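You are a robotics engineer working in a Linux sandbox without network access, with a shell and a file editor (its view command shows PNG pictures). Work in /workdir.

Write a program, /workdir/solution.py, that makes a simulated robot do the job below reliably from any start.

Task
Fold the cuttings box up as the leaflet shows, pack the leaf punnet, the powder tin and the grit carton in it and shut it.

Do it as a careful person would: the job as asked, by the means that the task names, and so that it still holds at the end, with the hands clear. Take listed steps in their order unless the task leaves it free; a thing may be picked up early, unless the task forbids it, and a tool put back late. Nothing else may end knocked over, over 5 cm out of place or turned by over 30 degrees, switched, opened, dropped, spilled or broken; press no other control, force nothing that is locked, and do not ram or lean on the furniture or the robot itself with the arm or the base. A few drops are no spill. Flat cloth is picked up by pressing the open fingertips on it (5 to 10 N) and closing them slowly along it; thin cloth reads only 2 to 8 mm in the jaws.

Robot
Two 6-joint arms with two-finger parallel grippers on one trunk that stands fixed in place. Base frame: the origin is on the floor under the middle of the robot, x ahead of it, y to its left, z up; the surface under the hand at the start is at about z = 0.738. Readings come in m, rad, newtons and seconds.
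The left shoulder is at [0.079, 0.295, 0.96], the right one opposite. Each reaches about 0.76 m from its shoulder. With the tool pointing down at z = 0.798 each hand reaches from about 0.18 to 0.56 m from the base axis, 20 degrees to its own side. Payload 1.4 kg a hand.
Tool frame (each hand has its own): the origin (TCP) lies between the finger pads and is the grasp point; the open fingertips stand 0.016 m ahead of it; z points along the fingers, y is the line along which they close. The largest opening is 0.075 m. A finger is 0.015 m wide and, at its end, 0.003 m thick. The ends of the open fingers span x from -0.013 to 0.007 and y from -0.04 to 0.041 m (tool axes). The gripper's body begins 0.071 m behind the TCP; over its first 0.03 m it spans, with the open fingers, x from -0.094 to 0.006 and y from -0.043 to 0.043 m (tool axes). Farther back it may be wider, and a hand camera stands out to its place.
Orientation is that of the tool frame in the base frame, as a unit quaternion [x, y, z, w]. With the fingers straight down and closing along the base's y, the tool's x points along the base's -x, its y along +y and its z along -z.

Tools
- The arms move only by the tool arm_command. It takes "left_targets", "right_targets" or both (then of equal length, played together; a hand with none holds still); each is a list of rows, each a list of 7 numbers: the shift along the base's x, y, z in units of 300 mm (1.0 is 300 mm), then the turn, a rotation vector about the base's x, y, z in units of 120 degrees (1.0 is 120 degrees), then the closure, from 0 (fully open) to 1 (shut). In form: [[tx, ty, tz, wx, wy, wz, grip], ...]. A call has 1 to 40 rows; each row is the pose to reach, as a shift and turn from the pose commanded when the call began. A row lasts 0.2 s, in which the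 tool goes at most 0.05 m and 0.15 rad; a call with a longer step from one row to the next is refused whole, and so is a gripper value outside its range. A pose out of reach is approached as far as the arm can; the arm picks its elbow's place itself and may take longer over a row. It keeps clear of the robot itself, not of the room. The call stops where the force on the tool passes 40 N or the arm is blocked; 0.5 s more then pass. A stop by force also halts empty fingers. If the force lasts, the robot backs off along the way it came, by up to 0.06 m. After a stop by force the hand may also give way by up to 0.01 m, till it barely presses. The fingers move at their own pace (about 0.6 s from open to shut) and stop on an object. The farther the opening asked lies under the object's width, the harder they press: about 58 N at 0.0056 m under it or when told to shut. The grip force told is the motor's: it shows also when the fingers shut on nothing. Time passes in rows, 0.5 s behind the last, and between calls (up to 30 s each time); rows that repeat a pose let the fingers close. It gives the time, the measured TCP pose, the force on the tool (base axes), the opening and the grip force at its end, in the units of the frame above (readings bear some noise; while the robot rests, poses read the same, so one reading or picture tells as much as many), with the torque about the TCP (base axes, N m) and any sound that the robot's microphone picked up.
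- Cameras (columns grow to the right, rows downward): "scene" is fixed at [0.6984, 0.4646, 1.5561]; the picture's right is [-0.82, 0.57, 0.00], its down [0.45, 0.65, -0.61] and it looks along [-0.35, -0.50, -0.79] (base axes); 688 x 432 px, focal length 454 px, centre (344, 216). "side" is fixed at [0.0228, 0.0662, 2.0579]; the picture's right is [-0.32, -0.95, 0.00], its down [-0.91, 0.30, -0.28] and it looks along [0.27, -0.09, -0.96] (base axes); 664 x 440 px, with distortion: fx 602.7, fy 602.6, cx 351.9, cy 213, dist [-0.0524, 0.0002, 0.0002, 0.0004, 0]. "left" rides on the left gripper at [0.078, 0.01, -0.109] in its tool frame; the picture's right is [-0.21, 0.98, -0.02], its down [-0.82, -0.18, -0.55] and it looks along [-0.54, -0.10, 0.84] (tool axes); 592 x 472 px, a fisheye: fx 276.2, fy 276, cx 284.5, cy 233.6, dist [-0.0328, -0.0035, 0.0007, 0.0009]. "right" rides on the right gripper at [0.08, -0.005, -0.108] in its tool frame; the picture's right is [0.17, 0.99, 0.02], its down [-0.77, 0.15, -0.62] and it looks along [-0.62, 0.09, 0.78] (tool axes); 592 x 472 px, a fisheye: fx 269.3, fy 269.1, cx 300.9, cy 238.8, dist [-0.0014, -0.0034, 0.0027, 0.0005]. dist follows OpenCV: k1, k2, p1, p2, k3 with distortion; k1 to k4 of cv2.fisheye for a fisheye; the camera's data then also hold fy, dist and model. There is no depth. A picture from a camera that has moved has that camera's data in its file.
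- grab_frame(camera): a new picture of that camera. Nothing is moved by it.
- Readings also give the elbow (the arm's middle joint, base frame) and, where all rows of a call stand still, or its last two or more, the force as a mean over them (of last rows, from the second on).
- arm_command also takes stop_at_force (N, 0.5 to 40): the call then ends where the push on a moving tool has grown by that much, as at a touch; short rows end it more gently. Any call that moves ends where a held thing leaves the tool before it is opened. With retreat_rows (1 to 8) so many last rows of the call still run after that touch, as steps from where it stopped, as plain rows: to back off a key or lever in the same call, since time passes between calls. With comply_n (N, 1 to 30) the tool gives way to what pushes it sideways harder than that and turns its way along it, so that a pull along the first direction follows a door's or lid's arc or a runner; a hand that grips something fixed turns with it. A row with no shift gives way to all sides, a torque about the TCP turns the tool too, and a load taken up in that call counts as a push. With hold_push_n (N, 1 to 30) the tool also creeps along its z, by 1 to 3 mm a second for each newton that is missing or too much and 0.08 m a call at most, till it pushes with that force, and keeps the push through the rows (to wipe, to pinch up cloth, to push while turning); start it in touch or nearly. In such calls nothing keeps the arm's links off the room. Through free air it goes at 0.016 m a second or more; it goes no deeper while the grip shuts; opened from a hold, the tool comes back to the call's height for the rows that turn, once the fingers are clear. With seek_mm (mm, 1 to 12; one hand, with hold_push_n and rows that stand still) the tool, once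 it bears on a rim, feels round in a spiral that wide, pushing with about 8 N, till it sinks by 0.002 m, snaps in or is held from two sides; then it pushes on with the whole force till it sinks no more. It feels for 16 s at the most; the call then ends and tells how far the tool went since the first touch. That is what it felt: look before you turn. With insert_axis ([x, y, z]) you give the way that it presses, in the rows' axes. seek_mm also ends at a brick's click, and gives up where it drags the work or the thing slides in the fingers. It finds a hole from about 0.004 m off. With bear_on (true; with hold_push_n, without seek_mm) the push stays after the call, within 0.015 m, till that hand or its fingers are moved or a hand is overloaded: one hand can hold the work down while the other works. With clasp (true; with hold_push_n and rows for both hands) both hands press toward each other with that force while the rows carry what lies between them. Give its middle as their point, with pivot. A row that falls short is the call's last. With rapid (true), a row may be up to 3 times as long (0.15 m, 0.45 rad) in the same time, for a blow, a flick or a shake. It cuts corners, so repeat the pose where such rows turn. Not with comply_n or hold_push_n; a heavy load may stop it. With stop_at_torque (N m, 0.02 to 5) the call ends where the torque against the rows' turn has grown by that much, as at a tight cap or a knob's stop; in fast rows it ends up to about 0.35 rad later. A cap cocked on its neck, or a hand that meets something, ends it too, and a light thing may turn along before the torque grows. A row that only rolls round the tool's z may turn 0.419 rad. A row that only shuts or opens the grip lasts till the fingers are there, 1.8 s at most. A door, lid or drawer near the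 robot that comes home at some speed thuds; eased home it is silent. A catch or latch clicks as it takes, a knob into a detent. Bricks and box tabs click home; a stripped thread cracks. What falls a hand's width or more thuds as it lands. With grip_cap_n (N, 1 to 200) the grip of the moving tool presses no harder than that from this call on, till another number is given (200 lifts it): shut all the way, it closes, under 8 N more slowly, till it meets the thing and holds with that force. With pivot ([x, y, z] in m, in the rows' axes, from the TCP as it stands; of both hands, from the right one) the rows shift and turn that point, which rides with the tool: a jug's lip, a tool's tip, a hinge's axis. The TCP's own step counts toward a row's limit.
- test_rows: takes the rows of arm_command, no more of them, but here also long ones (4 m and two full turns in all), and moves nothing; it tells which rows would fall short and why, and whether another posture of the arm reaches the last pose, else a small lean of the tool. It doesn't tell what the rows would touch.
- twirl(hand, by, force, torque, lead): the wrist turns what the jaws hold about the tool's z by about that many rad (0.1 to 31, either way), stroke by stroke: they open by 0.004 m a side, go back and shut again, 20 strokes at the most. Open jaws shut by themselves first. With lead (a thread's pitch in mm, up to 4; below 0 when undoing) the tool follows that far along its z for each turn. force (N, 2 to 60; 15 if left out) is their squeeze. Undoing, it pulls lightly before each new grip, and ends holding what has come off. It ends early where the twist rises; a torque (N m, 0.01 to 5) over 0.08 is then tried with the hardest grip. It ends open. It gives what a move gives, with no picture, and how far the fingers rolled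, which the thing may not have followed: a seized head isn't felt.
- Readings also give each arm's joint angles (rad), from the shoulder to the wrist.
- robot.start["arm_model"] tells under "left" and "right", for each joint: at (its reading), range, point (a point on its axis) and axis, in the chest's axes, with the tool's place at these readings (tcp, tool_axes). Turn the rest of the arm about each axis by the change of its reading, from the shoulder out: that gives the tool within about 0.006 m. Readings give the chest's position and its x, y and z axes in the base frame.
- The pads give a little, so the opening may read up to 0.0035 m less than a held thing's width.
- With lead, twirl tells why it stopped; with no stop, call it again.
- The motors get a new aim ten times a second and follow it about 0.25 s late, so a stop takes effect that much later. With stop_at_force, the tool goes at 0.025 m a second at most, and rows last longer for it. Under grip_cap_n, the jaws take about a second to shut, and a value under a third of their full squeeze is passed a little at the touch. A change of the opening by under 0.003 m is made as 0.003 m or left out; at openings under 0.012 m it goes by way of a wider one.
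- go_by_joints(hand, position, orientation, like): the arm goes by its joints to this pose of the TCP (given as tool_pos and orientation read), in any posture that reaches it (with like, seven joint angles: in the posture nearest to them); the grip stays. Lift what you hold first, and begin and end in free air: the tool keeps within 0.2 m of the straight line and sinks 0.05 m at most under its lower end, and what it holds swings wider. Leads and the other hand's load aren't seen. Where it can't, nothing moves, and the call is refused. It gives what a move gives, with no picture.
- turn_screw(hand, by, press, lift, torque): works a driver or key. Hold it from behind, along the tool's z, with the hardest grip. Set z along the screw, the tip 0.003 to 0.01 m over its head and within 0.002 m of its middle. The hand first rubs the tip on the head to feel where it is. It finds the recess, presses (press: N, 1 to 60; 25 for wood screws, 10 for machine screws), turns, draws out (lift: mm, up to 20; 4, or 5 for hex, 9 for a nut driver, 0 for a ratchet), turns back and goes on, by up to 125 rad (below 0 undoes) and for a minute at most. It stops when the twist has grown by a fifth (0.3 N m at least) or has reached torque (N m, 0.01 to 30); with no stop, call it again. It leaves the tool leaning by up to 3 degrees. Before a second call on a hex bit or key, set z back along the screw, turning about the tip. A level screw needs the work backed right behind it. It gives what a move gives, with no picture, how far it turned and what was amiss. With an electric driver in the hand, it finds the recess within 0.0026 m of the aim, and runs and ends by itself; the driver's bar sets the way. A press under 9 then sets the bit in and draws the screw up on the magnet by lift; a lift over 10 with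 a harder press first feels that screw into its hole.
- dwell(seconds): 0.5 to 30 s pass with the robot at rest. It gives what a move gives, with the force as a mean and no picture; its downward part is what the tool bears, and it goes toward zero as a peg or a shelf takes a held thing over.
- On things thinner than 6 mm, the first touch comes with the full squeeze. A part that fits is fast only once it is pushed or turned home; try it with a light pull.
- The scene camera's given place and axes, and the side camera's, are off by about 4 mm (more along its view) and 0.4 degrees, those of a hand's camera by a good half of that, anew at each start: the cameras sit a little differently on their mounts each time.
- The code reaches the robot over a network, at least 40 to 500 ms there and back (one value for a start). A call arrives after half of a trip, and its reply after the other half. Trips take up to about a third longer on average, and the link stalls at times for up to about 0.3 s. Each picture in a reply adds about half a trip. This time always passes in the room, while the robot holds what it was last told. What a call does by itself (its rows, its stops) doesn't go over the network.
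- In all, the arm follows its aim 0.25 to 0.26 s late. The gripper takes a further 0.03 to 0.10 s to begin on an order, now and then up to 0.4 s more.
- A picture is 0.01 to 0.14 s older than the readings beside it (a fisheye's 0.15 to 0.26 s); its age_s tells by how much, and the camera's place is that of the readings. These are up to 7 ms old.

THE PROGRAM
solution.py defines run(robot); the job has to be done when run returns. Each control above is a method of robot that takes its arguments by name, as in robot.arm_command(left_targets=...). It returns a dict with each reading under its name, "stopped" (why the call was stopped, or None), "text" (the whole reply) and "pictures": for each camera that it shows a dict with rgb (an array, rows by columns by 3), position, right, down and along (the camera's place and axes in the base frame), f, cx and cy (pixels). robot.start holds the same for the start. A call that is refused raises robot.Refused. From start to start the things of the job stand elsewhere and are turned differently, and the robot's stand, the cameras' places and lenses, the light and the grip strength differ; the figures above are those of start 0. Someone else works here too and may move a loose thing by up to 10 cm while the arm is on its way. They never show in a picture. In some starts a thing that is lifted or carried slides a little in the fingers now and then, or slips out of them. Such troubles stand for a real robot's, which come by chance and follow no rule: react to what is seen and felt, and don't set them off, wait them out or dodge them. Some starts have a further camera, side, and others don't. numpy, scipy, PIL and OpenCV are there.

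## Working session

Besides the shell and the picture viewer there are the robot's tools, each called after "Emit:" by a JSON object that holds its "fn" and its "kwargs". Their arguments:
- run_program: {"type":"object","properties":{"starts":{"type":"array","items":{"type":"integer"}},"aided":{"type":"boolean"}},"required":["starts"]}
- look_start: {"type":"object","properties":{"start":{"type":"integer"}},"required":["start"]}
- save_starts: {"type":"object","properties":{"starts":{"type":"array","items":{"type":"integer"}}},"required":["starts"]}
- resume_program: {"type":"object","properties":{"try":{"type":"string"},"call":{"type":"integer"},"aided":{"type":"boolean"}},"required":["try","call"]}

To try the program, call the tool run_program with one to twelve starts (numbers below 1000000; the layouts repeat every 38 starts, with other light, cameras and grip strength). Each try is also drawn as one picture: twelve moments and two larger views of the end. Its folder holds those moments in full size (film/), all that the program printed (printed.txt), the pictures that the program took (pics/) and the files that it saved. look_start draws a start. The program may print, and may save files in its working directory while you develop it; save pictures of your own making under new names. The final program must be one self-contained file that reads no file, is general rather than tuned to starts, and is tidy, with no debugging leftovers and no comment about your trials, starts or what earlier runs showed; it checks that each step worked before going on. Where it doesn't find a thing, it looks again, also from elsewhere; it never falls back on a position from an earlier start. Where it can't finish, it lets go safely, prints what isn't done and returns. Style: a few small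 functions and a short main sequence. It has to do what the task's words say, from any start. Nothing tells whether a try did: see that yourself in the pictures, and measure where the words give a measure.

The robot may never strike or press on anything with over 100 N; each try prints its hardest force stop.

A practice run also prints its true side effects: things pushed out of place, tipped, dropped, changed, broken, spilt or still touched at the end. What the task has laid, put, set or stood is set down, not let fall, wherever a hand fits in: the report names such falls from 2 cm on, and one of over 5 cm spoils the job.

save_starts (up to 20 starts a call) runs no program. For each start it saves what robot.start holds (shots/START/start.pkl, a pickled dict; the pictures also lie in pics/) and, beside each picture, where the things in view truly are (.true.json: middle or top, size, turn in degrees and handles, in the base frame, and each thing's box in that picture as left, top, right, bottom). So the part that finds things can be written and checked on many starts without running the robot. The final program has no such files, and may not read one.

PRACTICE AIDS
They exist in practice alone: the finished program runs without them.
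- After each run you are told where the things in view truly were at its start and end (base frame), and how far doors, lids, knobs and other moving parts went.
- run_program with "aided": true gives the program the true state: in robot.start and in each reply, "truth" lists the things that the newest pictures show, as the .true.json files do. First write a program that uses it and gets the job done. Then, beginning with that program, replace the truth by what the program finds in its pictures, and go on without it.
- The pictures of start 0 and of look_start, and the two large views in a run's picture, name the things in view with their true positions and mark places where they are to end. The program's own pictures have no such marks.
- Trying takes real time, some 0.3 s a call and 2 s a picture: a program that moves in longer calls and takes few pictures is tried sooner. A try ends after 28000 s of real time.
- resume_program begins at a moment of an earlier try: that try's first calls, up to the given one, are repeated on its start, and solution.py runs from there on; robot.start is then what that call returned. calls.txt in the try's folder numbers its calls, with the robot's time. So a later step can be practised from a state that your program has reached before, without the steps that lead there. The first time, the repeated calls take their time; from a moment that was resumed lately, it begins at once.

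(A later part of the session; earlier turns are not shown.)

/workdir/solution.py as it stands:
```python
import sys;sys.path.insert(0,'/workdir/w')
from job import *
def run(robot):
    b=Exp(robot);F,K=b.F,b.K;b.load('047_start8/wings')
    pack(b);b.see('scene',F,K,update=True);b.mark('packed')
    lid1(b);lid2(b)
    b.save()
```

```bash
cd /workdir && cat w/job.py
```

```text
from mo import *
def hold(b,h,x,y,R,force=24,lean=(0,0,0),z=75):
    b.go(h,Way((x,y,z),R,w=0),Way((x,y,15),R));b.go(h,Way((x,y,3),R),Way((x,y,3),R,-2*Z,t=.4),Way((x,y,3),R,-force*Z+lean),speed=30,tag='hold')
def rise(b,h,z=80):
    a=b.arm[h];T=inv(b.B)@a.goal;p=b.M@T[:3,3]*1000;R=b.M@T[:3,:3]@b.N
    b.go(h,Way(p,R),Way((*p[:2],max(z,p[2])),R))
def park(b,h):
    rise(b,h)
    b.go(h,Way((0,-210,130),aim(0,0,150)) if h==b.F else Way((0,310,130),aim(0,0,210)),speed=200)
def nip(b,h,H,u,L,R0,f=15,P=26,d=5,k=.2,A=.2,steps=((14,0,4),(24,2,2))):
    a=np.cross(u,Z);sg=np.sign(R0[:,1]@u);p=H-d*u+1.5*Z;w=L+d+5
    W=lambda z,g,w,push=0,t=0,cmd=None,k=0:Way(p+z*Z+turn(a,g)@u*w*k,turn(a,g)@R0,-push*Z-A*max(push-4,0)*u,w if cmd is None else cmd,(0,-sg*w*(.5-k),0),t)
    b.go(h,W(70,-3,w),W(12,-3,w))
    b.go(h,W(0,-3,w),W(0,-3,w,2,.4,k=k),W(0,-3,w,P,k=k),W(0,-3,w-5,P,1,0,k=k),speed=30,tag='shut',grip_cap_n=f)
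    w=L+d
    for g,t,T in steps: b.go(h,W(0,g,w,P,t,0),W(0,g,w,P,T,0),spin=20,tag='nip%d'%g)
    b.go(h,W(0,15,w,P,0,0),W(0,15,w,3,.4,w+8),W(0,15,w+8),W(30,15,w+8),W(70,0,w+8),tag='free')
def swing(b,h,H,u,L,R0,w=48,t=10,top=172,T=0,M=160,g0=15,hard=1.4):
    a=np.cross(u,Z);sg=np.sign(R0[:,1]@u);e=L*u-1.5*Z;n=turn(a,-t)@-u
    W=lambda p,push=(0,0,0),s=0,w=w:Way(p,turn(a,-t)@R0,push,w,(6*np.sign(-R0[2,0].round(2)),w/2*sg,0),s)
    up=lambda g,f=0,out=0,z=0:W(H+turn(a,g)@e-11*turn(a,-t)@Z+out*u+z*Z,f*M/L*turn(a,-20)@n)
    def on(g,f,s=0): Q=turn(a,g);return W(H+Q@(e-11*u),Q@Z*f*M/(L-11),s)
    b.go(h,up(g0,0,12,70),up(g0,0,12,10))
    b.go(h,up(g0,0,10),up(g0,0,-3),speed=30,tag='edge')
    b.go(h,up(g0+3,.6),up(35,1.2),speed=30,tag='up35')
    b.go(h,up(55,1.05),up(90-t,1.05),speed=40,tag='up80')
    b.go(h,*[on(g,1.1) for g in range(100,top-10,20)],on(top,hard,.4),on(top,hard,T),speed=40,tag='over')
    b.go(h,on(top*.85,.5),on(top*.68,.1),on(top*.53,0),W(H+turn(a,top*.5)@e+15*Z+8*u),speed=50,tag='free')
def ear(b,h,sx,sy,top=143,T=6):
    H=np.array([81.5*sx,66*sy,0]);R=aim(0,0,180-90*sx*sy)
    def on(g,w,z=30,out=0,t=0,lag=0): Q=turn(Z,g*sx*sy);return Way(H+Q@(out*sx,46*sy,z),turn(Z,(g+lag)*sx*sy)@R,w=w,t=t)
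    b.go(h,on(0,54,70,6,lag=10+10*sx),on(0,54,30,6,lag=10+10*sx))
    b.go(h,on(8+8*sx,0,out=2,lag=2+2*sx),tag='pinch',grip_cap_n=20)
    for g in(45,90): b.go(h,on(g-22,0),on(g,0),tag='ear%d'%g)
    b.go(h,on(108,0),on(125,0),on(top,0),on(top,0,t=T),tag='ear')
    b.go(h,on(120,0),on(95,0),on(86,0),on(86,16),on(86,16,70),tag='free')
def drag(b,x,y,yaw=0):
    F,K=b.F,b.K;G=inv(b.B)@pose((x,y*b.s,b.B[2,3]),turn(Z,yaw+90+90*b.s))
    d=b.M@G[:3,3]*1000;a=np.degrees(rotvec(G)[2])*b.s
    P={F:np.array([0,-50,3.]),K:np.array([0,190,3.])};R={F:aim(110,20,160),K:aim(-110,20,200)}
    p=lambda h,t:turn(Z,a*t)@P[h]+d*t
    def W(t,z=0,f=0,m=0): return {h:Way(p(h,t)+z*Z,R[h],f*(m*unit(p(h,t+.01)-p(h,t))-Z),0) for h in P}
    def go(*w,**k): b.both({h:[v[h] for v in w] for h in P},**k)
    go(W(0,60),W(0,12));go(W(0),W(0,0,1),W(0,0,2),W(0,0,5),*[W(t,0,5,.5) for t in np.linspace(0,1,6)],speed=35,tag='drag');go(W(1),W(1,40))
    park(b,F);park(b,K);b.see(F,K,'scene',update=True)
def sides(b):
    F,K=b.F,b.K
    for sx in(1,-1):
        nip(b,F,np.array([81.5*sx,-20,1.5]),sx*X,51,aim(0,0,90));b.see(F,update=True)
    b.mark('nipped')
    b.go(F,Way((-120,-50,90),aim(90,30,90)))
    hold(b,K,0,45,aim(-90,38,270))
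    for sx in(-1,1):
        swing(b,F,np.array([81.5*sx,-40,1.5]),sx*X,51,aim(90,30,90),t=5 if sx<0 else 15,top=146,T=8,hard=2.6);rise(b,F,80);b.see(F,update=True)
def ears(b):
    F,K=b.F,b.K
    rise(b,K,20);hold(b,K,0,145,aim(-90,35,270),20,z=20)
    for sx in(-1,1): ear(b,F,sx,-1)
    park(b,K);b.see('scene',F,K,update=True)
    hold(b,F,0,-95,aim(90,30,180))
    for sx in(-1,1): ear(b,K,sx,1)
    park(b,F);park(b,K);b.see('scene',F,K,update=True)
def FW(y,z,t,w,push=(0,0),s=0,cmd=None): return Way((0,y,z),aim(90,t,180),(0,*push),w if cmd is None else cmd,(0,w/2,0),s)
def front0(b):
    F,K=b.F,b.K
    nip(b,F,np.array([0,-127,1.5]),-Y,48.6,aim(0,0,180),steps=((16,0,2),(26,2,3),(34,2,2)));b.see(F,update=True)
    hold(b,K,0,40,aim(-90,42,270));b.see('scene',F,K);b.mark('fnip')
def front1(b):
    F,K=b.F,b.K;W=FW
    b.go(F,W(-190,40,20,42),W(-190,12,20,42),grip_cap_n=200)
    b.go(F,W(-186,3.5,20,42),W(-173,3.5,20,42),speed=30,tag='edge')
    b.go(F,W(-172,5,20,42,(1.5,.5)),W(-168,19,20,42,(1.3,.5)),speed=30,tag='under')
    def arc(y,z,r,g,t,s=0,M=140): c,n=np.cos(np.radians(g)),np.sin(np.radians(g));return W(y-r*c,z+r*n,t,42,(M/r*n,M/r*c),s)
    b.go(F,arc(-69,1.5,98,25,20),arc(-69,1.5,94,40,25),speed=40,tag='lift')
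    b.go(F,arc(-69,1.5,84,55,35),arc(-69,1.5,76,72,40),speed=40,tag='lift')
    b.go(F,arc(-69,1.5,72,86,40),arc(-69,1.5,71,97,40),speed=40,tag='lift')
    for g in(125,145,165,185): b.go(F,arc(-69,53,22,g,40-(g-125)*.4,1,170),speed=30,tag='bend%d'%g)
    b.see('scene',F,K);b.mark('fbend')
    for g in(205,225,245): b.go(F,arc(-64,53,22,g,10,1,170),speed=30,tag='bend%d'%g)
    b.see('scene',F,K)
    b.go(F,arc(-66,53,30,220,10,M=50),arc(-66,53,40,190,20,M=0),arc(-66,53,50,160,30,M=0),W(-50,115,30,42),tag='back');b.see('scene',F,K);b.mark('flift')
def front2(b):
    F,K=b.F,b.K;W=FW
    b.go(F,W(-125,32,60,58,(.3,0)),W(-100,36,60,58,(1,-.5)),speed=40,tag='fork')
    b.go(F,W(-79,33,58,58,(2,-1)),speed=30,tag='fork')
    b.go(F,W(-78,33,45,54,(2,-2)),W(-77,33,30,48,(2,-2.6)),speed=30,tag='over')
    b.go(F,W(-76,33,18,44,(1.6,-3.5)),speed=30,tag='over');b.see('scene',F,K)
    b.go(F,W(-74,33,5,38,(1.5,-4)),speed=30,tag='over')
    b.go(F,W(-72,25,0,28,(1.5,-4)),speed=30,tag='down')
    b.go(F,W(-70.5,16,0,18,(1.5,-3)),speed=30,tag='down');b.see('scene',F,K)
    b.go(F,W(-70.5,16,0,10,(1,-2),3,0),speed=30,tag='lock',grip_cap_n=25);b.see('scene',F,K)
    b.go(F,W(-80,16,0,28,s=2),W(-80,80,0,28),tag='free')
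    park(b,F);park(b,K);b.see('scene',F,K,update=True)
def fork(g,r,t,push=(0,0),s=0,cmd=None,wall=-70.5):
    """inner tip at radius r, direction g from the wall's top; outer finger on the front wall"""
    c,n=np.cos(np.radians(t)),np.sin(np.radians(t));y,z=-66-r*np.cos(np.radians(g)),54+r*np.sin(np.radians(g))
    w=(y-wall)/c if t>0 else (y-wall)*c+(z-53)*n
    return Way((0,y,z),aim(90,t,180),(0,*push),w if cmd is None else cmd,(0,-w/2,0),s)
def wings(b):
    F,K=b.F,b.K
    for sx in(1,-1): nip(b,K,np.array([77*sx,200,1.5]),sx*X,43,aim(0,0,270))
    nip(b,K,np.array([0,248,1.5]),Y,43,aim(0,0,180));b.see('scene',K,update=True)
    b.go(K,Way((0,300,100),aim(-90,30,270)))
    hold(b,F,0,145,aim(90,20,180),z=100)
    for sx in(-1,1):
        swing(b,K,np.array([77*sx,205,1.5]),sx*X,43,aim(-90,30,270),t=5 if sx<0 else 15,top=168,T=2,M=120,hard=1.6);rise(b,K,80);b.see(K,update=True)
    b.go(K,Way((0,310,100),aim(-90,15,180)))
    swing(b,K,np.array([0,248,1.5]),Y,43,aim(0,0,180),t=15,top=102,T=2,M=130,hard=1)
    park(b,F);park(b,K);b.see('scene',F,K,update=True)
def item(b,name):
    t=b.T[name];p=b.M@apply(inv(b.B),t['centre'])*1000;d=b.M@b.B[:3,:3].T@turn(Z,t['yaw'])@X
    return p,np.degrees(np.arctan2(d[1],d[0])),np.array(t['size'])*1000
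def carry(b,h,name,x,y,roll):
    p,a,s=item(b,name);mid=150 if h==b.F else 210
    R=aim(0,0,mid if 'tin' in name else (a-mid+90)%180-90+mid);p[2]=0;w=min(75,s[1]+24)
    b.go(h,Way(p+100*Z,R,w=w),Way(p+7*Z,R),speed=150)
    b.go(h,Way(p+7*Z,R,w=0,t=2.5),tag='grip',grip_cap_n=8)
    Q=aim(0,0,roll)
    b.go(h,Way(p+85*Z,R),Way((x,y,85),Q),Way((x,y,25),Q),speed=150,tag='over')
    b.go(h,Way((x,y,10),Q,t=1),speed=30,tag='set')
    b.go(h,Way((x,y,10),Q,w=s[1]+6,t=1.2),Way((x,y,90),Q),tag='left');b.see(h);b.say(name,item(b,name))
def pack(b):
    hand=lambda n:b.K if item(b,n)[0][1]>45 else b.F
    sy=1 if hand('powder tin')==b.K else -1
    for n,x,y in(('leaf punnet',-35,2),('grit carton',32,2-23*sy),('powder tin',32,2+29*sy)):
        h=hand(n);carry(b,h,n,x,y,180 if 'grit' in n else 270 if h==b.K else 90);park(b,h)
def chain(back,lid,flap=None,r=0):
    d=lambda g:np.array([0,np.cos(np.radians(g)),np.sin(np.radians(g))])
    p=np.array([0,69,1.5])+51*d(back);g=back+lid
    if flap is not None: p=p+128*d(g);g+=flap
    return p+r*d(g)-1.5*d(g+90),d(g+90)
def lid1(b):
    F,K=b.F,b.K
    C=lambda y,z,f=0:Way((0,y,z),aim(90,50,180),(0,0,-f),20,(0,10,0))
    b.go(F,C(-90,75),C(-76,50),grip_cap_n=200);b.go(F,C(-71,41),C(-70.5,38,2),C(-70.5,38,14),speed=30,tag='clamp')
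    def on(back,lid,flap,t,f=1,out=0,s=0):
        p,n=chain(back,lid,flap,22);v=p-(chain(90,0)[0] if back==90 else (0,69,0))
        return Way(p-(2+out)*n,aim(-90,t,180),f*140*np.cross(X,v)/(v@v),0,t=s)
    b.go(K,Way((0,310,70),aim(-90,55,180),w=0),Way((0,290,14),aim(-90,55,180)))
    b.go(K,on(0,0,57,55,0),on(6,3,62,55,.7),speed=30,tag='touch')
    b.go(K,on(25,8,66,50),on(45,8,66,45),speed=70,tag='raise')
    b.go(K,on(67,8,66,40),on(89,8,66,35),speed=70,tag='raise')
    b.go(K,on(90,25,66,30),on(90,40,66,25),on(90,40,66,25,s=2),speed=70,tag='raise');b.see('scene',F,K)
    b.go(K,on(85,28,62,30,.6),on(68,24,60,35,.3),on(50,20,57,40,0),on(45,18,57,40,0,15),speed=70,tag='back');b.see('scene',F,K)
def lid2(b):
    F,K=b.F,b.K
    def W(back,t,w,push=(0,0),s=0):
        d=turn(X,back);return Way((0,69,1.5)+d@(0,36,-1.5),aim(-90,t,180),(0,*push),w,(0,-w/2,0),s)
    b.go(K,Way((0,190,170),aim(-90,50,180),w=56),Way((0,150,50),aim(-90,70,180)))
    b.go(K,W(50,70,56),W(70,68,56,(-1,0)),speed=40,tag='fork')
    b.go(K,W(89,58,56,(-2.4,-1.5)),speed=30,tag='fork')
    b.go(K,W(90,48,56,(-2.2,-2.5)),speed=30,tag='fork');b.see('scene',F,K)
    def on(lid,flap,f=0,out=0,down=0):
        p,n=chain(90,lid,flap,26);return Way(p-(2+out)*n,aim(90,40,180),f*n-down*Z,0)
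    C=lambda y,z,f=0:Way((0,y,z),aim(90,50,180),(0,0,-f),20,(0,10,0))
    b.go(F,C(-70.5,38),C(-110,62),on(54,57,0,25),tag='ready');b.see('scene',F,K)
    b.both({F:[on(55,60),on(57,80,2.3)],K:[W(90,48,56,(-2.2,-2.5)),W(90,48,56,(-4,-1))]},speed=25,tag='tuck')
    b.both({F:[on(60,108,5,0,1)],K:[W(90,50,56,(-7,0))]},speed=25,tag='tuck')
    b.both({F:[on(68,108,5,0,1)],K:[W(90,50,56,(-7,0))]},speed=25,tag='tuck')
    b.both({F:[on(75,104,4.5,0,1)],K:[W(90,50,56,(-7,0))]},speed=25,tag='tuck');b.see('scene',F,K)
    b.go(K,W(90,30,52,(-5,-3)),speed=25,tag='take')
    b.both({F:[on(75,104,0,0),on(70,95,0,25)],K:[W(90,28,51,(-1.5,-4))]*2},speed=25,tag='off')
    b.go(K,W(90,17,48,(-1,-7),2),speed=25,tag='press');b.see('scene',F,K)
    b.go(K,W(90,19,48),Way((0,60,80),aim(-90,20,180),w=60),tag='free')
    park(b,F);park(b,K);b.see('scene',F,K,update=True);b.wait(10);b.see('scene')
```

```bash
cd /workdir && cat w/mo.py && cat w/exp.py
```

```text
"""experiment harness, second version: joint space feed-forward; poses are tip frames in box coordinates (mm)"""
from lib import *
import os
from exp import calib,grav,TIP,KP,I
from cam import load,boxframe
np.set_printoptions(suppress=True,linewidth=200)
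X,Y,Z=np.eye(3)
FRIC=np.array([3.5,8,8,5,4,4])/1000
LAG=np.array([0,0,0,.09,.09,.09])
def turn(axis,deg): return rot(np.asarray(axis,float)*np.radians(deg))
class Way:
    """p: place (mm, box frame) of the tool point `at` (mm from the closed tip); R orientation; push N; w opening mm"""
    def __init__(s,p,R,push=(0,0,0),w=None,at=(0,0,0),t=0):
        s.t=t;s.p=np.array(p,float);s.R=R;s.push=np.array(push,float);s.w=w;s.at=np.array(at,float)
class Arm(Kin):
    def __init__(s,start,h,x):
        super().__init__(start,h);s.h=h;s.x=x;s.drag=np.zeros(6);s.w=start[h+'_width']*1000
        O=pose(s.pt[0]);s.base=O@step(I,x[1])@inv(O)
        s.note(start);s.sync()
    def note(s,r):
        s.read=read(r,s.h);s.q=s.ik(s.read,np.array(r[s.h+'_joint angles'])[J])
        s.force=np.array(r.get(s.h+'_mean force',r[s.h+'_contact_force']));s.width=r[s.h+'_width']*1000
    def trueq(s,q): return q+s.x[0]+s.x[3]*grav(s,q)
    def true(s,q=None): return s.base@s.fk(s.trueq(s.q if q is None else q))@pose(TIP)
    def sync(s): s.cmd=s.read;s.goal=s.true();s.qg=s.q;s.push=np.zeros(3)
    def solve(s,T,q):
        t=s.ik(inv(s.base)@T@pose(-TIP),q+s.x[0]);return t-s.x[0]-s.x[3]*grav(s,t-s.x[0])
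class Exp:
    def __init__(s,robot,start=None):
        if start is None: start=int(os.getcwd().split('start')[-1].split('_')[0])
        s.robot=robot;s.r=robot.start;d,T=load(start);s.B=pose(*boxframe(T));s.B[2,3]-=0.0015
        s.arm={h:Arm({**d,**robot.start},h,calib(start,h)) for h in HANDS};s.ang={};s.f=open('log.txt','w');s.n=0;s.log=[];s.fr=[];s.T={}
        s.s=1 if s.B[0,0]<0 else -1;s.F,s.K=HANDS[::s.s];s.M=np.diag([s.s,1,1.]);s.N=np.diag([1.,s.s,1])
    def mark(s,name):
        pickle.dump((s.arm,s.B,s.ang,s.T,s.n),open(name+'.state','wb'));s.say('MARK',name,s.n)
    def load(s,path): s.arm,s.B,s.ang,s.T,s.n=pickle.load(open('/workdir/runs/'+path+'.state','rb'))
    def wait(s,t): s.truth(s.robot.dwell(seconds=t));s.n+=1
    def say(s,*a):
        print(*a,file=s.f,flush=True);os.makedirs('st',exist_ok=True);pickle.dump((s.arm,s.B,s.ang,s.T,s.n),open(f'st/{s.n}.state','wb'))
    def now(s,h,at=(0,0,0)): return apply(inv(s.B)@s.arm[h].true(),s.N@np.array(at)/1000)@s.M*1000
    def go(s,h,*ways,**k): return s.both({h:ways},**k)
    def both(s,paths,speed=120,spin=35,hold=0,tag='',**k):
        rows={h:[] for h in paths}
        for ways in zip(*paths.values()):
            legs=[]
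            for h,w in zip(paths,ways):
                w=Way(s.M@w.p,s.M@w.R@s.N,s.M@w.push,w.w,s.N@w.at,w.t)
                a=s.arm[h];A=a.goal@pose(w.at/1000);legs.append((a,w,A,gap(A,s.B@pose(w.p/1000,w.R)),a.push,s.B[:3,:3]@w.push))
            n=1+int(max(max(np.linalg.norm(d[:3])*5000/speed,np.degrees(np.linalg.norm(d[3:]))*5/spin,np.linalg.norm(f1-f0)/4,w.t*5,0 if w.w in(None,a.w) else 2+abs(w.w-a.w)/9) for a,w,A,d,f0,f1 in legs)-1e-6)
            for a,w,A,d,f0,f1 in legs:
                if w.w is not None:a.w=w.w
                for t in np.arange(1,n+1)/n:
                    a.goal=step(A,d*t)@pose(-w.at/1000);a.push=f0+t*(f1-f0)
                    q=a.solve(a.goal,a.qg);dq=q-a.qg;a.qg=q
                    a.drag=np.clip(a.drag+dq/0.002,-1,1)
                    if t==1 and ((q<a.range[:,0]).any() or (q>a.range[:,1]).any()): s.say('  LIMIT',a.h,q.round(2))
                    rows[a.h].append([q+a.jac(q)[1].T@np.r_[a.push,np.cross(a.goal[:3,:3]@(TIP+w.at/1000),a.push)]/KP+FRIC*a.drag,dq,a.w])
        for h in rows:
            R=rows[h];R+=[[R[-1][0],np.zeros(6),R[-1][2]]]*hold
            rows[h]=[(s.arm[h].fk(q+(LAG*(dq+R[i+1][1])/0.4 if i+1<len(R) and i%40<39 else 0)),w) for i,(q,dq,w) in enumerate(R)]
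        for i in range(0,len(rows[h]),40):
            a={h+'_targets':[[*(gap(s.arm[h].cmd,T)/np.repeat([0.3,np.radians(120)],3)),float(np.clip(1-w/75,0,1))] for T,w in rows[h][i:i+40]] for h in rows}
            s.r=s.robot.arm_command(**a,rapid=any((np.linalg.norm(np.diff(np.r_[np.zeros((1,7)),v],axis=0)[:,:6].reshape(-1,2,3),axis=2)>[.048/.3,0.145/2.095]).any() for v in a.values()),**k);s.n+=1
            for h in rows: s.arm[h].cmd=rows[h][i:i+40][-1][0]
            for a in s.arm.values(): a.note(s.r)
            extra=[l for l in s.r['text'].split('\n') if not l.startswith(('left_','right_','chest','clock','left joints','right joints','stops so far'))]
            if extra: s.say('   call',s.n,extra)
            if 'out of reach' in s.r['text']: raise RuntimeError(extra)
            if s.r['stopped']:
                for a in s.arm.values(): a.sync()
                break
        s.truth(s.r)
        for h in paths:
            a=s.arm[h];w=paths[h][-1]
            s.fr.append((h,a.q-a.qg,a.drag,a.push))
            s.say(s.n,tag,h[0],'want',w.p.round().astype(int),'off',(s.now(h,w.at)-w.p).round().astype(int),'F',(a.force@s.B[:3,:3]@s.M).round().astype(int),'w',round(a.width,1),s.angs())
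    def truth(s,r):
        if r.get('truth'): s.T.update(things(r['truth']));s.ang.update(true_angles(r['truth']))
    def angs(s):
        old=getattr(s,'told',{});t={k:v for k,v in s.ang.items() if abs(v-old.get(k,0))>0.9};s.told={**old,**t}
        return ' '.join(f'{k}={v:.0f}' for k,v in t.items())
    def see(s,*cams,update=False):
        fresh={}
        for c in cams:
            r=s.robot.grab_frame(camera=c);s.n+=1;s.truth(r);fresh.update(things(r['truth']))
            s.log.append(dict(n=s.n,cam=c,pic=r['pictures'][c],truth=r.get('truth'),r={k:v for k,v in s.r.items() if k!='pictures'}))
        t=s.T.get('cuttings box')
        if t:
            c=np.array(t['centre']);yaw=t['yaw']
            s.say(s.n,'   box',(apply(inv(s.B),c)*1000).round(0),yaw,t.get('tilt'),s.angs())
            if update:
                PP=panel_poses(s.ang);A=[(0,0,0)];W=[c]
                for n,t in fresh.items():
                    k=TN.get(n[13:])
                    if k in('front','back','lid','flap','top','inner','sideR','sideL'): A.append(apply(PP[k],np.r_[PANELS[k][1],0]/1000));W.append(t['pivot'])
                A=np.array(A)[:,:2]@[1,1j];W=np.array(W)[:,:2]@[1,1j]
                a=np.angle(((W-W.mean())*np.conj(A-A.mean())).sum()+.003*np.exp(1j*np.radians(yaw)));o=W.mean()-A.mean()*np.exp(1j*a)
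                s.B=pose([o.real,o.imag,s.B[2,3]],rot([0,0,a]))
    def save(s): pickle.dump(dict(start=dict(s.robot.start),log=s.log,fr=s.fr),open('log.pkl','wb'))
from lib import *
from cam import load,boxframe
from scipy.optimize import least_squares
import os
np.set_printoptions(suppress=True,linewidth=200)
I=np.eye(4)
def grav(K,q):
    Lk=K.chain(q);a=np.einsum('nij,nj->ni',Lk[:,:3,:3],K.ax);p=np.einsum('nij,nj->ni',Lk[:,:3,:3],K.pt)+Lk[:,:3,3]
    T=Lk[-1]@K.home
    com=[(1,(p[1]+p[2])/2,1.3),(2,(p[2]+p[3])/2,0.9),(3,(p[3]+p[4])/2,.45),(4,p[5],.35),(5,apply(T,[-.044,0,-.09]),.6)]
    return np.array([sum(m*np.cross(c-p[j],[0,0,-9.81])@a[j] for k,c,m in com if k>=j) for j in range(6)])
def true_fk(K,x,q,g=None):
    O=pose(K.pt[0]);g=grav(K,q) if g is None else g
    return O@step(I,x[1])@inv(O)@K.fk(q+x[0]+x[3]*g)
def calib(s,h):
    f=f'/workdir/w/cal_{s}_{h}.npy'
    if os.path.exists(f): return np.load(f)
    L=pickle.load(open('/workdir/w/cal1.pkl','rb'))[s,h];K=Kin(load(s)[0],h)
    Q=[K.ik(l[1],l[0]) for l in L];G=[grav(K,q) for q in Q]
    def res(x):
        x=x.reshape(4,6)
        r=np.array([gap(true_fk(K,x,q,g)@step(I,x[2]),l[2]) for q,g,l in zip(Q,G,L)])
        return np.r_[(r*[1e3,1e3,1e3,200,200,200]).ravel(),x[0]/0.05,x[1]/[.01,.01,.01,.02,.02,.02],x[2]/[.003,.003,.003,.005,.005,.005],x[3]/.01]
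    x=least_squares(res,np.zeros(24),x_scale=.01,loss='soft_l1').x.reshape(4,6);np.save(f,x);return x
TIP=np.array([-0.0005,0,0.0158]);KP=np.array([80,80,80,10,10,10.])
class Exp(Bot):
    def __init__(s,robot,start):
        super().__init__(robot);d,T=load(start);s.B=pose(*boxframe(T));s.B[2,3]-=0.0015
        s.K={h:Kin(d,h) for h in HANDS};s.x={h:calib(start,h) for h in HANDS};s.ang={}
    def P(s,p,az=0,tilt=0,roll=0,tip=TIP):
        R=aim(az,tilt,roll);return s.B@pose(np.array(p)/1000-R@tip,R)
    def tocmd(s,h,T,push=None):
        K=s.K[h];C=T;q=s.q(h)
        for _ in range(3):
            q=K.ik(C,q);C=step(C,gap(true_fk(K,s.x[h],q),T))
        if (q<K.range[:,0]).any() or (q>K.range[:,1]).any(): s.say('  LIMIT',h,q.round(2))
        if push is not None: C=K.fk(q+K.jac(q)[1][:3].T@(s.B[:3,:3]@np.array(push,float))/KP)
        return C
    def now(s,h): K=s.K[h];return inv(s.B)@true_fk(K,s.x[h],K.ik(read(s.r,h),s.q(h)))
    def go(s,h,*T,grip=None,tag='',push=None,**k):
        s.play({h:[s.tocmd(h,t,push) for t in T]},grip={} if grip is None else {h:grip},**k)
        s.say(s.n,tag,h[0],'want',(apply(inv(s.B)@T[-1],TIP)*1000).round(1),'is',(apply(s.now(h),TIP)*1000).round(1),'F',(np.array(s.r.get(h+'_mean force',s.r[h+'_contact_force']))@s.B[:3,:3]).round(1),'w',s.r[h+'_width'])
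    def see(s,*cams,update=False):
        for c in cams:
            s.pic(c);s.ang.update(true_angles(s.truth));t=things(s.truth).get('cuttings box')
        if t:
            c=np.array(t['centre']);yaw=t['yaw']
            s.say(s.n,'   box',(apply(inv(s.B),c)*1000).round(0),yaw,t.get('tilt'),{k:v for k,v in s.ang.items() if abs(v)>0.5})
            if update: s.B=pose([*c[:2],s.B[2,3]],rot([0,0,np.radians(yaw)]))
if __name__=='__main__':
    for s in(0,8,23):
        for h in HANDS: calib(s,h)
```

Emit:
{"fn": "resume_program", "kwargs": {"try": "047_start8", "call": 197, "aided": true}}

```text
start 8: the program crashed; ended at 511 s after 3 calls; force stops 0; side effects: order leaves is still touched; picture: runs/048_start8/film.png
truly, at the start (base frame, m): cuttings box middle [0.362, 0.004, 0.738], turned 9.0 degrees; leaf punnet middle [0.302, 0.389, 0.747], turned -18.0 degrees; cuttings box inside top [0.362, 0.005, 0.739], turned 9.0 degrees; powder tin middle [0.399, -0.397, 0.747], turned -16.0 degrees; grit carton middle [0.509, 0.319, 0.746], turned 33.0 degrees; cuttings box left front ear middle [0.271, -0.107, 0.738], turned to -0.0 degrees (shut 90.0, open 0.0); cuttings box left side middle [0.256, -0.013, 0.738], turned to -0.0 degrees (shut 90.0, open 0.0); cuttings box front wall middle [0.377, -0.09, 0.738], turned to -0.0 degrees (shut 90.0, open 0.0); cuttings box lid middle [0.333, 0.186, 0.738], turned to 0.0 degrees (shut 90.0, open 0.0); cuttings box wall top middle [0.381, -0.118, 0.738], turned to -0.0 degrees (shut 90.0, open 0.0); cuttings box left lid wing middle [0.238, 0.174, 0.738], turned to 0.0 degrees (shut 90.0, open 0.0); cuttings box back wall middle [0.347, 0.097, 0.738], turned to -0.0 degrees (shut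 90.0, open 0.0); cuttings box left back ear middle [0.241, 0.08, 0.738], turned to 0.0 degrees (shut 90.0, open 0.0); cuttings box inner wall middle [0.386, -0.146, 0.738], turned to -0.0 degrees (shut 90.0, open 0.0); cuttings box lid flap middle [0.32, 0.27, 0.738], turned to 0.0 degrees (shut 90.0, open 0.0); cuttings box right lid wing middle [0.427, 0.204, 0.738], turned to 0.0 degrees (shut 90.0, open 0.0)
truly, at the end (base frame, m): cuttings box middle [0.378, -0.043, 0.738], turned 1.0 degrees; leaf punnet middle [0.397, -0.025, 0.832], turned -88.0 degrees; cuttings box inside top [0.378, -0.042, 0.739], turned 1.0 degrees; powder tin middle [0.399, -0.397, 0.747], turned -16.0 degrees; grit carton middle [0.509, 0.319, 0.746], turned 33.0 degrees; cuttings box right back ear middle [0.429, 0.027, 0.763], turned to 83.7 degrees (shut 90.0, open 0.0); cuttings box right side middle [0.459, -0.041, 0.764], turned to 90.0 degrees (shut 90.0, open 0.0); cuttings box wall top middle [0.379, -0.109, 0.79], turned to 80.0 degrees (shut 90.0, open 0.0); cuttings box inner wall middle [0.379, -0.106, 0.765], turned to 99.0 degrees (shut 90.0, open 0.0); cuttings box left back ear middle [0.323, 0.024, 0.763], turned to 83.7 degrees (shut 90.0, open 0.0); cuttings box front wall middle [0.379, -0.113, 0.764], turned to 89.5 degrees (shut 90.0, open 0.0); cuttings box back wall middle [0.375, 0.051, 0.738], turned to -0.0 degrees (shut 90.0, open 0.0); cuttings box left side middle [0.296, -0.045, 0.764], turned to 90.0 degrees (shut 90.0, open 0.0); cuttings box left front ear middle [0.327, -0.11, 0.763], turned to 89.6 degrees (shut 90.0, open 0.0); cuttings box right lid wing middle [0.448, 0.146, 0.757], turned to 96.5 degrees (shut 90.0, open 0.0); cuttings box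 lid middle [0.373, 0.141, 0.738], turned to 0.0 degrees (shut 90.0, open 0.0)
truly, parts that move: cuttings box left front ear turns from 90 (shut) to 0 (open) degrees: -0 at the start, -0 to 89.6 on the way, 89.6 at the end; cuttings box left side turns from 90 (shut) to 0 (open) degrees: -0 at the start, -0 to 90 on the way, 90 at the end; cuttings box front wall turns from 90 (shut) to 0 (open) degrees: -0 at the start, -0 to 89.5 on the way, 89.5 at the end; cuttings box lid turns from 90 (shut) to 0 (open) degrees: 0 at the start, 0 to 0.1 on the way, 0 at the end; cuttings box wall top turns from 90 (shut) to 0 (open) degrees: -0 at the start, -0 to 80 on the way, 80 at the end; cuttings box left lid wing turns from 90 (shut) to 0 (open) degrees: 0 at the start, 0 to 172 on the way, 95.4 at the end; cuttings box back wall turns from 90 (shut) to 0 (open) degrees: -0 at the start, -0 to -0 on the way, -0 at the end; cuttings box left back ear turns from 90 (shut) to 0 (open) degrees: 0 at the start, 0 to 83.8 on the way, 83.7 at the end
Traceback (most recent call last):
  File "solution.py", line 5, in run
    pack(b);b.see('scene',F,K,update=True);b.mark('packed')
    ~~~~^^^
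  File "/workdir/w/job.py", line 126, in pack
    h=hand(n);carry(b,h,n,x,y,180 if 'grit' in n else 270 if h==b.K else 90);park(b,h)
              ~~~~~^^^^^^^^^^^^^^^^^^^^^^^^^^^^^^^^^^^^^^^^^^^^^^^^^^^^^^^^^
  File "/workdir/w/job.py", line 119, in carry
    b.go(h,Way(p+85*Z,R),Way((x,y,85),Q),Way((x,y,25),Q),speed=150,tag='over')
    ~~~~^^^^^^^^^^^^^^^^^^^^^^^^^^^^^^^^^^^^^^^^^^^^^^^^^^^^^^^^^^^^^^^^^^^^^^
  File "/workdir/w/mo.py", line 41, in go
    def go(s,h,*ways,**k): return s.both({h:ways},**k)
                                  ~~~~~~^^^^^^^^^^^^^^
  File "/workdir/w/mo.py", line 68, in both
    if 'out of reach' in s.r['text']: raise RuntimeError(extra)
                                      ^^^^^^^^^^^^^^^^^^^^^^^^^
RuntimeError: ['left hand out of reach, approached as far as the arm can: row 18 (row 18: joint 4 at its end (1 is at the shoulder); short by 0.005 m and 0.017 rad)']
```

```bash
cd /workdir && cat w/lib.py && cat w/cam.py && cat w/dry.py && cat lg && cat runs/046_start8/solution.py
```

```text
import numpy as np, cv2, pickle
from scipy.spatial.transform import Rotation as Rot
from cam import project
HANDS=('left','right')
def unit(v):
    v=np.asarray(v,float); return v/np.linalg.norm(v,axis=-1,keepdims=True)
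def pose(p=(0,0,0),R=None):
    T=np.eye(4); T[:3,3]=p
    if R is not None: T[:3,:3]=R
    return T
def rot(v): return cv2.Rodrigues(np.asarray(v,float))[0]
def rotvec(R): return Rot.from_matrix(R[:3,:3]).as_rotvec()
def hinge(p,a,ang):
    R=rot(np.asarray(a,float)*ang); return pose(p-R@p,R)
def apply(T,P): return np.asarray(P)@T[:3,:3].T+T[:3,3]
inv=np.linalg.inv
def gap(A,B): return np.r_[B[:3,3]-A[:3,3],rotvec(B[:3,:3]@A[:3,:3].T)]
def step(A,d): return pose(A[:3,3]+d[:3],rot(d[3:])@A[:3,:3])
J=[0,1,3,4,5,6]
class Kin:
    def __init__(s,start,h):
        m=start['arm_model'][h]
        s.at=np.array(m['at'])[J]; s.range=np.array(m['range'])[J]
        o=np.array(start['chest position'])
        s.pt=np.array(m['point'])[J]+o; s.ax=unit(np.array(m['axis'])[J])
        s.home=pose(np.array(m['tcp'])+o,Rot.from_matrix(np.array(m['tool_axes']).T).as_matrix())
    def chain(s,q):
        T=np.eye(4);L=[]
        for p,a,d in zip(s.pt,s.ax,q-s.at):
            T=T@hinge(p,a,d);L.append(T)
        return np.array(L)
    def fk(s,q): return s.chain(q)[-1]@s.home
    def jac(s,q):
        L=s.chain(q);T=L[-1]@s.home
        a=np.einsum('nij,nj->ni',L[:,:3,:3],s.ax);p=np.einsum('nij,nj->ni',L[:,:3,:3],s.pt)+L[:,:3,3]
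        return T,np.r_[np.cross(a,T[:3,3]-p).T,a.T]
    def ik(s,G,q):
        q=np.array(q,float)
        for _ in range(40):
            T,Jm=s.jac(q);e=gap(T,G)
            if np.abs(e).max()<1e-5:break
            d=np.linalg.solve(Jm.T@Jm+1e-5*np.eye(6),Jm.T@e);q+=d/max(1,np.abs(d).max()/0.4)
        return q
def mirror(p): return [(-x,y) for x,y in p[::-1]]
def sym(p): return p+mirror(p)
PANELS={'base':(None,(0,0),(1,0),sym([(81.5,-69),(81.5,69)])),
 'front':('base',(0,-69),(-1,0),sym([(83,-120.2),(83,-69)])),
 'top':('front',(0,-120.2),(-1,0),sym([(79,-127),(79,-120.2)])),
 'inner':('top',(0,-127),(-1,0),sym([(28,-175),(30,-178),(60,-178),(62,-175),(75.5,-175),(79,-127)])),
 'back':('base',(0,69),(1,0),sym([(81.5,69),(81.5,120)])),
 'lid':('back',(0,120),(1,0),sym([(77,120),(77,248)])),
 'flap':('lid',(0,248),(1,0),sym([(72,248),(60.5,291)]))}
for s,n in((1,'R'),(-1,'L')):
    f=(lambda p:p) if s>0 else mirror
    PANELS['side'+n]=('base',(s*81.5,0),(0,-s),f([(81.5,-66),(132.6,-66),(132.6,65.6),(81.5,65.6)]))
    PANELS['fear'+n]=('side'+n,(0,-66),(-1,0),f([(84.5,-126),(121,-126),(130.5,-108),(130.5,-66),(84.5,-66)]))
    PANELS['bear'+n]=('side'+n,(0,65.6),(1,0),f([(84.5,65.6),(130.5,65.6),(130.5,106),(121,124),(84.5,124)]))
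    PANELS['wing'+n]=('lid',(s*77,0),(0,-s),f([(77,125),(94,133),(104,145),(120,173),(120,225),(77,241)]))
def panel_poses(ang):
    T={}
    for n,(par,p,a,_) in PANELS.items():
        T[n]=np.eye(4) if par is None else T[par]@hinge(np.array([*p,0])/1000,[*a,0],np.radians(ang.get(n,0)))
    return T
TN={'front wall':'front','wall top':'top','inner wall':'inner','back wall':'back','lid':'lid','lid flap':'flap'}
for a,b in(('right','R'),('left','L')):
    TN.update({a+' side':'side'+b,a+' front ear':'fear'+b,a+' back ear':'bear'+b,a+' lid wing':'wing'+b})
def things(tr): return {t['name']:t for t in (tr['things'] if isinstance(tr,dict) else tr)}
def true_angles(tr): return {TN[n[13:]]:t['now'] for n,t in things(tr).items() if n[13:] in TN}
OUT=np.array(sym([(28,-175),(30,-178),(60,-178),(62,-175),(75.5,-175),(79,-127),(84.5,-126),(121,-126),(130.5,-108),(130.5,-66),(132.6,-66),(132.6,66),(130.5,66),(130.5,106),(121,124),(84.5,124),(77,125),(94,133),(104,145),(120,173),(120,225),(77,241),(77,248),(72,248),(60.5,291)]))/1000
def campose(c): return pose(c['position'],Rot.from_matrix(np.stack([c['right'],c['down'],c['along']],1)).as_matrix())
def withpose(c,T): return {**c,'position':T[:3,3],'right':T[:3,0],'down':T[:3,1],'along':T[:3,2]}
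def sample(im,uv):
    sh=uv.shape[:-1];uv=uv.reshape(len(uv),-1,2).astype(np.float32)
    return cv2.remap(im,uv[...,0],uv[...,1],cv2.INTER_LINEAR).reshape(sh+im.shape[2:])
def outline_pts():
    P=[];N=[];E=[]
    for k,(a,b) in enumerate(zip(OUT,np.roll(OUT,-1,0))):
        L=np.linalg.norm(b-a);n=int(L/0.004)
        if L<0.01:continue
        for t in np.linspace(0.003/L,1-0.003/L,n):
            P.append([*(a+t*(b-a)),0]);N.append([(b-a)[1]/L,-(b-a)[0]/L,0]);E.append(k)
    return np.array(P),np.array(N),np.array(E)
def fit_flat(c,C,reach=(40,30,20,12,6,4,4),dbg=None):
    """C: camera pose in box frame"""
    im=cv2.GaussianBlur(c['rgb'].astype(np.float32),(0,0),0.8)
    lg=np.log(im+8);rg=lg[...,0]-lg[...,1];gb=lg[...,1]-lg[...,2]
    P0,N,E=outline_pts()
    uv=project(withpose(c,C),P0*0.6);ins=sample(np.dstack([rg,gb]),uv[:,None])[:,0]
    card=np.median(ins[ins.sum(1)>=np.percentile(ins.sum(1),70)],0)
    uv=project(withpose(c,C),P0+N*0.03);o=sample(np.dstack([rg,gb]),uv[:,None])[:,0]
    green=np.median(o[o[:,0]<=np.percentile(o[:,0],30)],0)
    isc=(np.hypot(rg-card[0],gb-card[1])<0.13).astype(np.float32);isg=(np.hypot(rg-green[0],gb-green[1])<0.17).astype(np.float32)
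    for r in reach:
        cc=withpose(c,C)
        P=P0+[0,0,0.0015]
        uv=project(cc,P);t=project(cc,P+np.cross([0,0,1],N)*1e-3)-uv;n=unit(np.stack([t[:,1],-t[:,0]],1))
        n*=np.sign(((project(cc,P+N*1e-3)-uv)*n).sum(1))[:,None]
        s=np.arange(-r-8,r+8.01,0.5);G=uv[:,None]+s[None,:,None]*n[:,None]
        a=sample(isc,G);b=sample(isg,G);red=sample(im[...,0],G)
        g=(red[:,14:-18]-red[:,18:-14])*(a[:,8:-24]>.5)*(a[:,4:-28]>.5)*(b[:,28:-4]>.5)
        k=g.argmax(1);ok=g.max(1)>8;d=s[16:-16][k]
        if ok.sum()<20: return C,0,9
        for it in range(3):
            u0=project(withpose(c,C),P)
            res=d-((u0-uv)*n).sum(1)
            Jm=np.stack([((project(withpose(c,step(C,e*1e-5)),P)-u0)*n).sum(1)/1e-5 for e in np.eye(6)],1)
            w=ok/(1+(res/(r/5))**2)
            C=step(C,np.linalg.solve(Jm.T@(w[:,None]*Jm)+np.diag([1,1,1,.01,.01,.01])*(r/4)**4*1e4,Jm.T@(w*res)))
    if dbg is not None:
        dbg.update(uv=u0,n=n,res=res,ok=ok,E=E,mm=res/((project(cc,P+N*1e-3)-uv)*n).sum(1),P=P,N=N)
    good=ok&(abs(res)<1.5)
    return C,good.sum(),res[good].std()
def aim(az,tilt,roll):
    """fingers lean by tilt towards heading az; roll = heading of the tool's -x (the gripper's back)"""
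    a,t,r=np.radians([az,tilt,roll])
    return rot(np.array([np.sin(a),-np.cos(a),0])*t)@rot([0,0,r])@np.diag([-1.,1,-1])
def read(r,h): return pose(r[h+'_tool_pos'],Rot.from_quat(r[h+'_orientation']).as_matrix())
class Bot:
    def __init__(s,robot):
        s.robot=robot;s.r=robot.start
        s.cmd={h:read(s.r,h) for h in HANDS};s.grip={h:float(np.clip(1-s.r[h+'_width']/0.075,0,1)) for h in HANDS}
        s.log=[];s.f=open('log.txt','w');s.n=0
    def say(s,*a): print(*a,file=s.f,flush=True)
    def q(s,h): return np.array(s.r[h+'_joint angles'])[J]
    def play(s,paths,speed=0.15,grip={},hold=0,**k):
        """paths: hand -> list of poses (equal length)"""
        rows={h:[] for h in paths};last=dict(s.cmd);s.grip.update(grip)
        for i in range(len(next(iter(paths.values())))):
            d={h:gap(last[h],paths[h][i]) for h in paths}
            n=int(max(max(np.linalg.norm(v[:3])/(0.2*speed),np.linalg.norm(v[3:])/0.14) for v in d.values()))+1
            for h in paths:
                rows[h]+=[step(last[h],d[h]*j/n) for j in range(1,n+1)];last[h]=paths[h][i]
        for h in rows: rows[h]+=[rows[h][-1]]*hold
        for i in range(0,len(rows[h]),40):
            a={h+'_targets':[[*(gap(s.cmd[h],T)/np.repeat([0.3,np.radians(120)],3)),s.grip[h]] for T in rows[h][i:i+40]] for h in rows}
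            s.r=s.robot.arm_command(**a,**k);s.n+=1
            for h in rows: s.cmd[h]=rows[h][i:i+40][-1]
            extra=[l for l in s.r['text'].split('\n') if not l.startswith(('left_','right_','chest','clock','left joints','right joints','stops so far'))]
            if extra: s.say('   call',s.n,extra)
            if s.r['stopped']:
                for h in rows: s.cmd[h]=read(s.r,h)
                break
        return s.r
    def pic(s,c):
        r=s.robot.grab_frame(camera=c);s.n+=1;s.truth=r.get('truth')
        s.log.append(dict(n=s.n,cam=c,pic=r['pictures'][c],truth=s.truth,r={k:v for k,v in s.r.items() if k!='pictures'},cmd=dict(s.cmd)))
        return r['pictures'][c]
    def save(s): pickle.dump(dict(start=dict(s.robot.start),log=s.log),open('log.pkl','wb'))
import numpy as np, cv2, pickle, json, glob
def project(c,P):
    P=np.asarray(P,float)-np.asarray(c['position'])
    x,y,z=P@np.asarray(c['right']),P@np.asarray(c['down']),P@np.asarray(c['along'])
    m=c.get('model'); k=c.get('dist')
    if m=='fisheye':
        r=np.hypot(x,y)+1e-12; t=np.arctan2(r,z)
        td=t*(1+k[0]*t**2+k[1]*t**4+k[2]*t**6+k[3]*t**8)
        a,b=x/r*td,y/r*td
    else:
        a,b=x/z,y/z
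        if k is not None:
            r2=a*a+b*b; g=1+k[0]*r2+k[1]*r2**2+k[4]*r2**3
            a,b=a*g+2*k[2]*a*b+k[3]*(r2+2*a*a), b*g+k[2]*(r2+2*b*b)+2*k[3]*a*b
    return np.stack([c['cx']+c['f']*a,c['cy']+c.get('fy',c['f'])*b],-1)
def load(s):
    d=pickle.load(open(f'/workdir/shots/{s}/start.pkl','rb'))
    T={}
    for f in glob.glob(f'/workdir/shots/{s}/pics/*.true.json'):
        for t in json.load(open(f))['things']: T[t['name']]=t
    return d,T
def boxframe(T):
    b=T['cuttings box']; c=np.array(T['cuttings box']['centre'])
    yaw=np.radians(b['yaw'])
    if 'cuttings box lid flap' in T and 'cuttings box inner wall' in T:
        v=np.array(T['cuttings box lid flap']['handles'][0])+T['cuttings box lid flap']['pivot']-np.array(T['cuttings box inner wall']['handles'][0])-T['cuttings box inner wall']['pivot']
        yaw=np.arctan2(v[1],v[0])-np.pi/2
    R=np.array([[np.cos(yaw),-np.sin(yaw),0],[np.sin(yaw),np.cos(yaw),0],[0,0,1]])
    return c,R
"""dry run: steps through the scripted goals, reports clearances and joint margins"""
from mo import *
from scipy.spatial import cKDTree
from functools import lru_cache
def box_pts(x,y,z,d=8):
    g=[np.linspace(a,b,2+int((b-a)/d)) for a,b in(x,y,z)];P=np.stack(np.meshgrid(*g,indexing='ij'),-1);m=np.ones(P.shape[:3],bool);m[1:-1,1:-1,1:-1]=0
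    return P[m]
@lru_cache(None)
def hand_pts(w):
    P=[]
    for s in(-1,1):
        for h in np.arange(0,88,5.):
            x0=max(-7-h*.84,-85);t=min(2.3+h*.27,22)
            for x in np.linspace(x0,6,2+int((6-x0)/7)):
                for y in(w/2,w/2+t): P.append((x,s*y,-h))
    f=np.array(P);b=box_pts((-94,6),(-43,43),(-117,-87))
    a=np.linspace(0,2*np.pi,24,endpoint=False)
    m=np.array([(-44+34*np.cos(t),34*np.sin(t),z) for t in a for z in np.arange(-117,-215,-8)])
    c=box_pts((66,96),(-20,20),(-142,-112));r=np.array([(x,0,-135) for x in range(-10,70,6)])
    return np.r_[f,b,m,c,r]/1000
def card_pts(ang):
    T=panel_poses(ang);P=[];N=[]
    for n,(_,_,_,poly) in PANELS.items():
        poly=np.array(poly,np.float32);lo,hi=poly.min(0),poly.max(0)
        g=[(x,y,0) for x in np.linspace(lo[0],hi[0],2+int((hi[0]-lo[0])/3)) for y in np.linspace(lo[1],hi[1],2+int((hi[1]-lo[1])/3)) if cv2.pointPolygonTest(poly,(float(x),float(y)),True)>-.1]
        P.append(apply(T[n],np.array(g)/1000)+[0,0,.0015]);N+=[n]*len(g)
    return np.concatenate(P),np.array(N)
class Dry(Exp):
    def __init__(s,start=23,at=(.378,.045),yaw=0):
        class R: pass
        r=R();r.start=load(start)[0];super().__init__(r,start)
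        s.B=pose((at[0],at[1]*s.s,s.B[2,3]),turn(Z,yaw+90+90*s.s));s.shape()
        s.quiet=True
        s.go(s.F,Way((0,-210,130),aim(0,0,150)));s.go(s.K,Way((0,310,130),aim(0,0,210)));s.quiet=False
    def shape(s,**ang): s.ang.update(ang);P,s.names=card_pts(s.ang);s.tree=cKDTree(apply(s.B,P@s.M))
    def say(s,*a): print(*a)
    def see(s,*a,**k): pass
    def mark(s,*a): pass
    def wait(s,t): pass
    def cloud(s,h):
        a=s.arm[h];L=a.chain(a.qg);p=np.einsum('nij,nj->ni',L[:,:3,:3],a.pt)+L[:,:3,3]
        u=L[4,:3,:3]@a.ax[4];u=u*np.sign(u@(p[4]-p[5]))
        return apply(a.goal,hand_pts(round(a.w))),np.r_[np.linspace(p[2],p[3],20),np.linspace(p[3],p[4],5),np.linspace(p[4],p[4]+.035*u,4)]
    def both(s,paths,tag='',**k):
        out={h:dict(lim=(9,0),ik=0,z=9,x=9,card=(9,'')) for h in paths};dmin=9
        for ways in zip(*paths.values()):
            legs=[]
            for h,w in zip(paths,ways):
                w=Way(s.M@w.p,s.M@w.R@s.N,s.M@w.push,w.w,s.N@w.at,w.t);a=s.arm[h];A=a.goal@pose(w.at/1000);legs.append((a,w,A,gap(A,s.B@pose(w.p/1000,w.R))))
            n=1+int(max(max(np.linalg.norm(d[:3])/.012,np.linalg.norm(d[3:])/.12) for *_,d in legs))
            for t in np.arange(1,n+1)/n:
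                for a,w,A,d in legs:
                    if w.w is not None:a.w=w.w
                    a.width=a.w or 2*abs(w.at[1])
                    a.goal=step(A,d*t)@pose(-w.at/1000);a.qg=a.ik(a.goal@pose(-TIP),a.qg);o=out[a.h]
                    q=a.qg+a.jac(a.qg)[1][:3].T@(s.B[:3,:3]@w.push*t)/KP
                    m=np.minimum(q-a.range[:,0],a.range[:,1]-q);o['lim']=min(o['lim'],(m.min(),m.argmin()+1));o['ik']=max(o['ik'],np.abs(gap(a.fk(a.qg),a.goal@pose(-TIP))).max())
                    P,_=s.cloud(a.h);o['z']=min(o['z'],P[40:,2].min()-s.B[2,3]);lowp=P[P[:,2]<.90];o['x']=min(o['x'],lowp[:,0].min() if len(lowp) else 9)
                    far=np.linalg.norm(hand_pts(round(a.w))*1000-w.at,axis=1)>22
                    dd,i=s.tree.query(P[far]);j=dd.argmin()
                    if dd[j]<o['card'][0]: o['card']=(dd[j],s.names[i[j]]+str((hand_pts(round(a.w))[far][j]*1000).round().astype(int)))
                (A,a),(B,b)=s.cloud('left'),s.cloud('right');tA=cKDTree(A);tB=cKDTree(B)
                dmin=min(dmin,tA.query(B,distance_upper_bound=.06)[0].min(),tA.query(b)[0].min()-.038,tB.query(a)[0].min()-.038,np.linalg.norm(a[:,None]-b,axis=2).min()-.076)
        if not s.quiet:
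            for h,o in out.items():
                print(f"{tag:7s}{'F' if h==s.F else 'K'} arms {dmin*1000:4.0f}  j{o['lim'][1]} {np.degrees(o['lim'][0]):4.0f}  xmin {o['x']:.3f} card {o['card'][0]*1000:3.0f} {o['card'][1]}"+('  IK!' if o['ik']>1e-3 else ''))
        return dmin,out
#!/bin/bash
n=${1:-$(ls runs | tail -1 | cut -c1-3)}
for f in runs/${n}_*/log.txt; do echo "== $f"; grep -vE "^[0-9]+  [lr] want" $f | sed -E 's/ +/ /g' | cut -c1-${2:-220}; done
import sys;sys.path.insert(0,'/workdir/w')
from job import *
def run(robot):
    b=Exp(robot);F,K=b.F,b.K;b.load('042_start8/flift');W=FW
    b.go(F,FW(-160,110,30,42),FW(-160,28,60,50))
    b.go(F,W(-125,32,60,50,(.3,0)),W(-100,36,60,50,(1,-.5)),speed=40,tag='fork')
    b.go(F,W(-79,33,58,50,(2,-1)),speed=30,tag='fork')
    b.go(F,fork(150,28,42,(1.5,-2),wall=-78),fork(175,28,30,(1,-3.5),wall=-77),speed=30,tag='over')
    b.go(F,fork(200,31,12,(1,-5),wall=-75),speed=30,tag='over')
    b.go(F,fork(220,38,-3,(1,-5),wall=-73),speed=30,tag='over')
    b.go(F,fork(238,45,-15,(0,-4),wall=-72),speed=30,tag='down');b.see('scene',F,K)
    b.go(F,fork(250,42,-15,(0,0),2,0),speed=30,tag='lock',grip_cap_n=15)
    b.go(F,fork(262,39,-12,(0,0),2,0),speed=30,tag='lock',grip_cap_n=30)
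    b.go(F,fork(262,37,0,(0,0),2,0),speed=30,tag='lock',grip_cap_n=30);b.see('scene',F,K)
    b.go(F,fork(262,37,0,(0,0),2,0),speed=30,tag='more',grip_cap_n=200)
    b.go(F,fork(262,37,0,(0,-10),2,0),speed=30,tag='less',grip_cap_n=8)
    b.go(F,W(-76,18,0,20,s=2),W(-80,80,0,28),tag='free')
    park(b,F);park(b,K);b.see('scene',F,K,update=True);b.mark('front')
    b.save()
```

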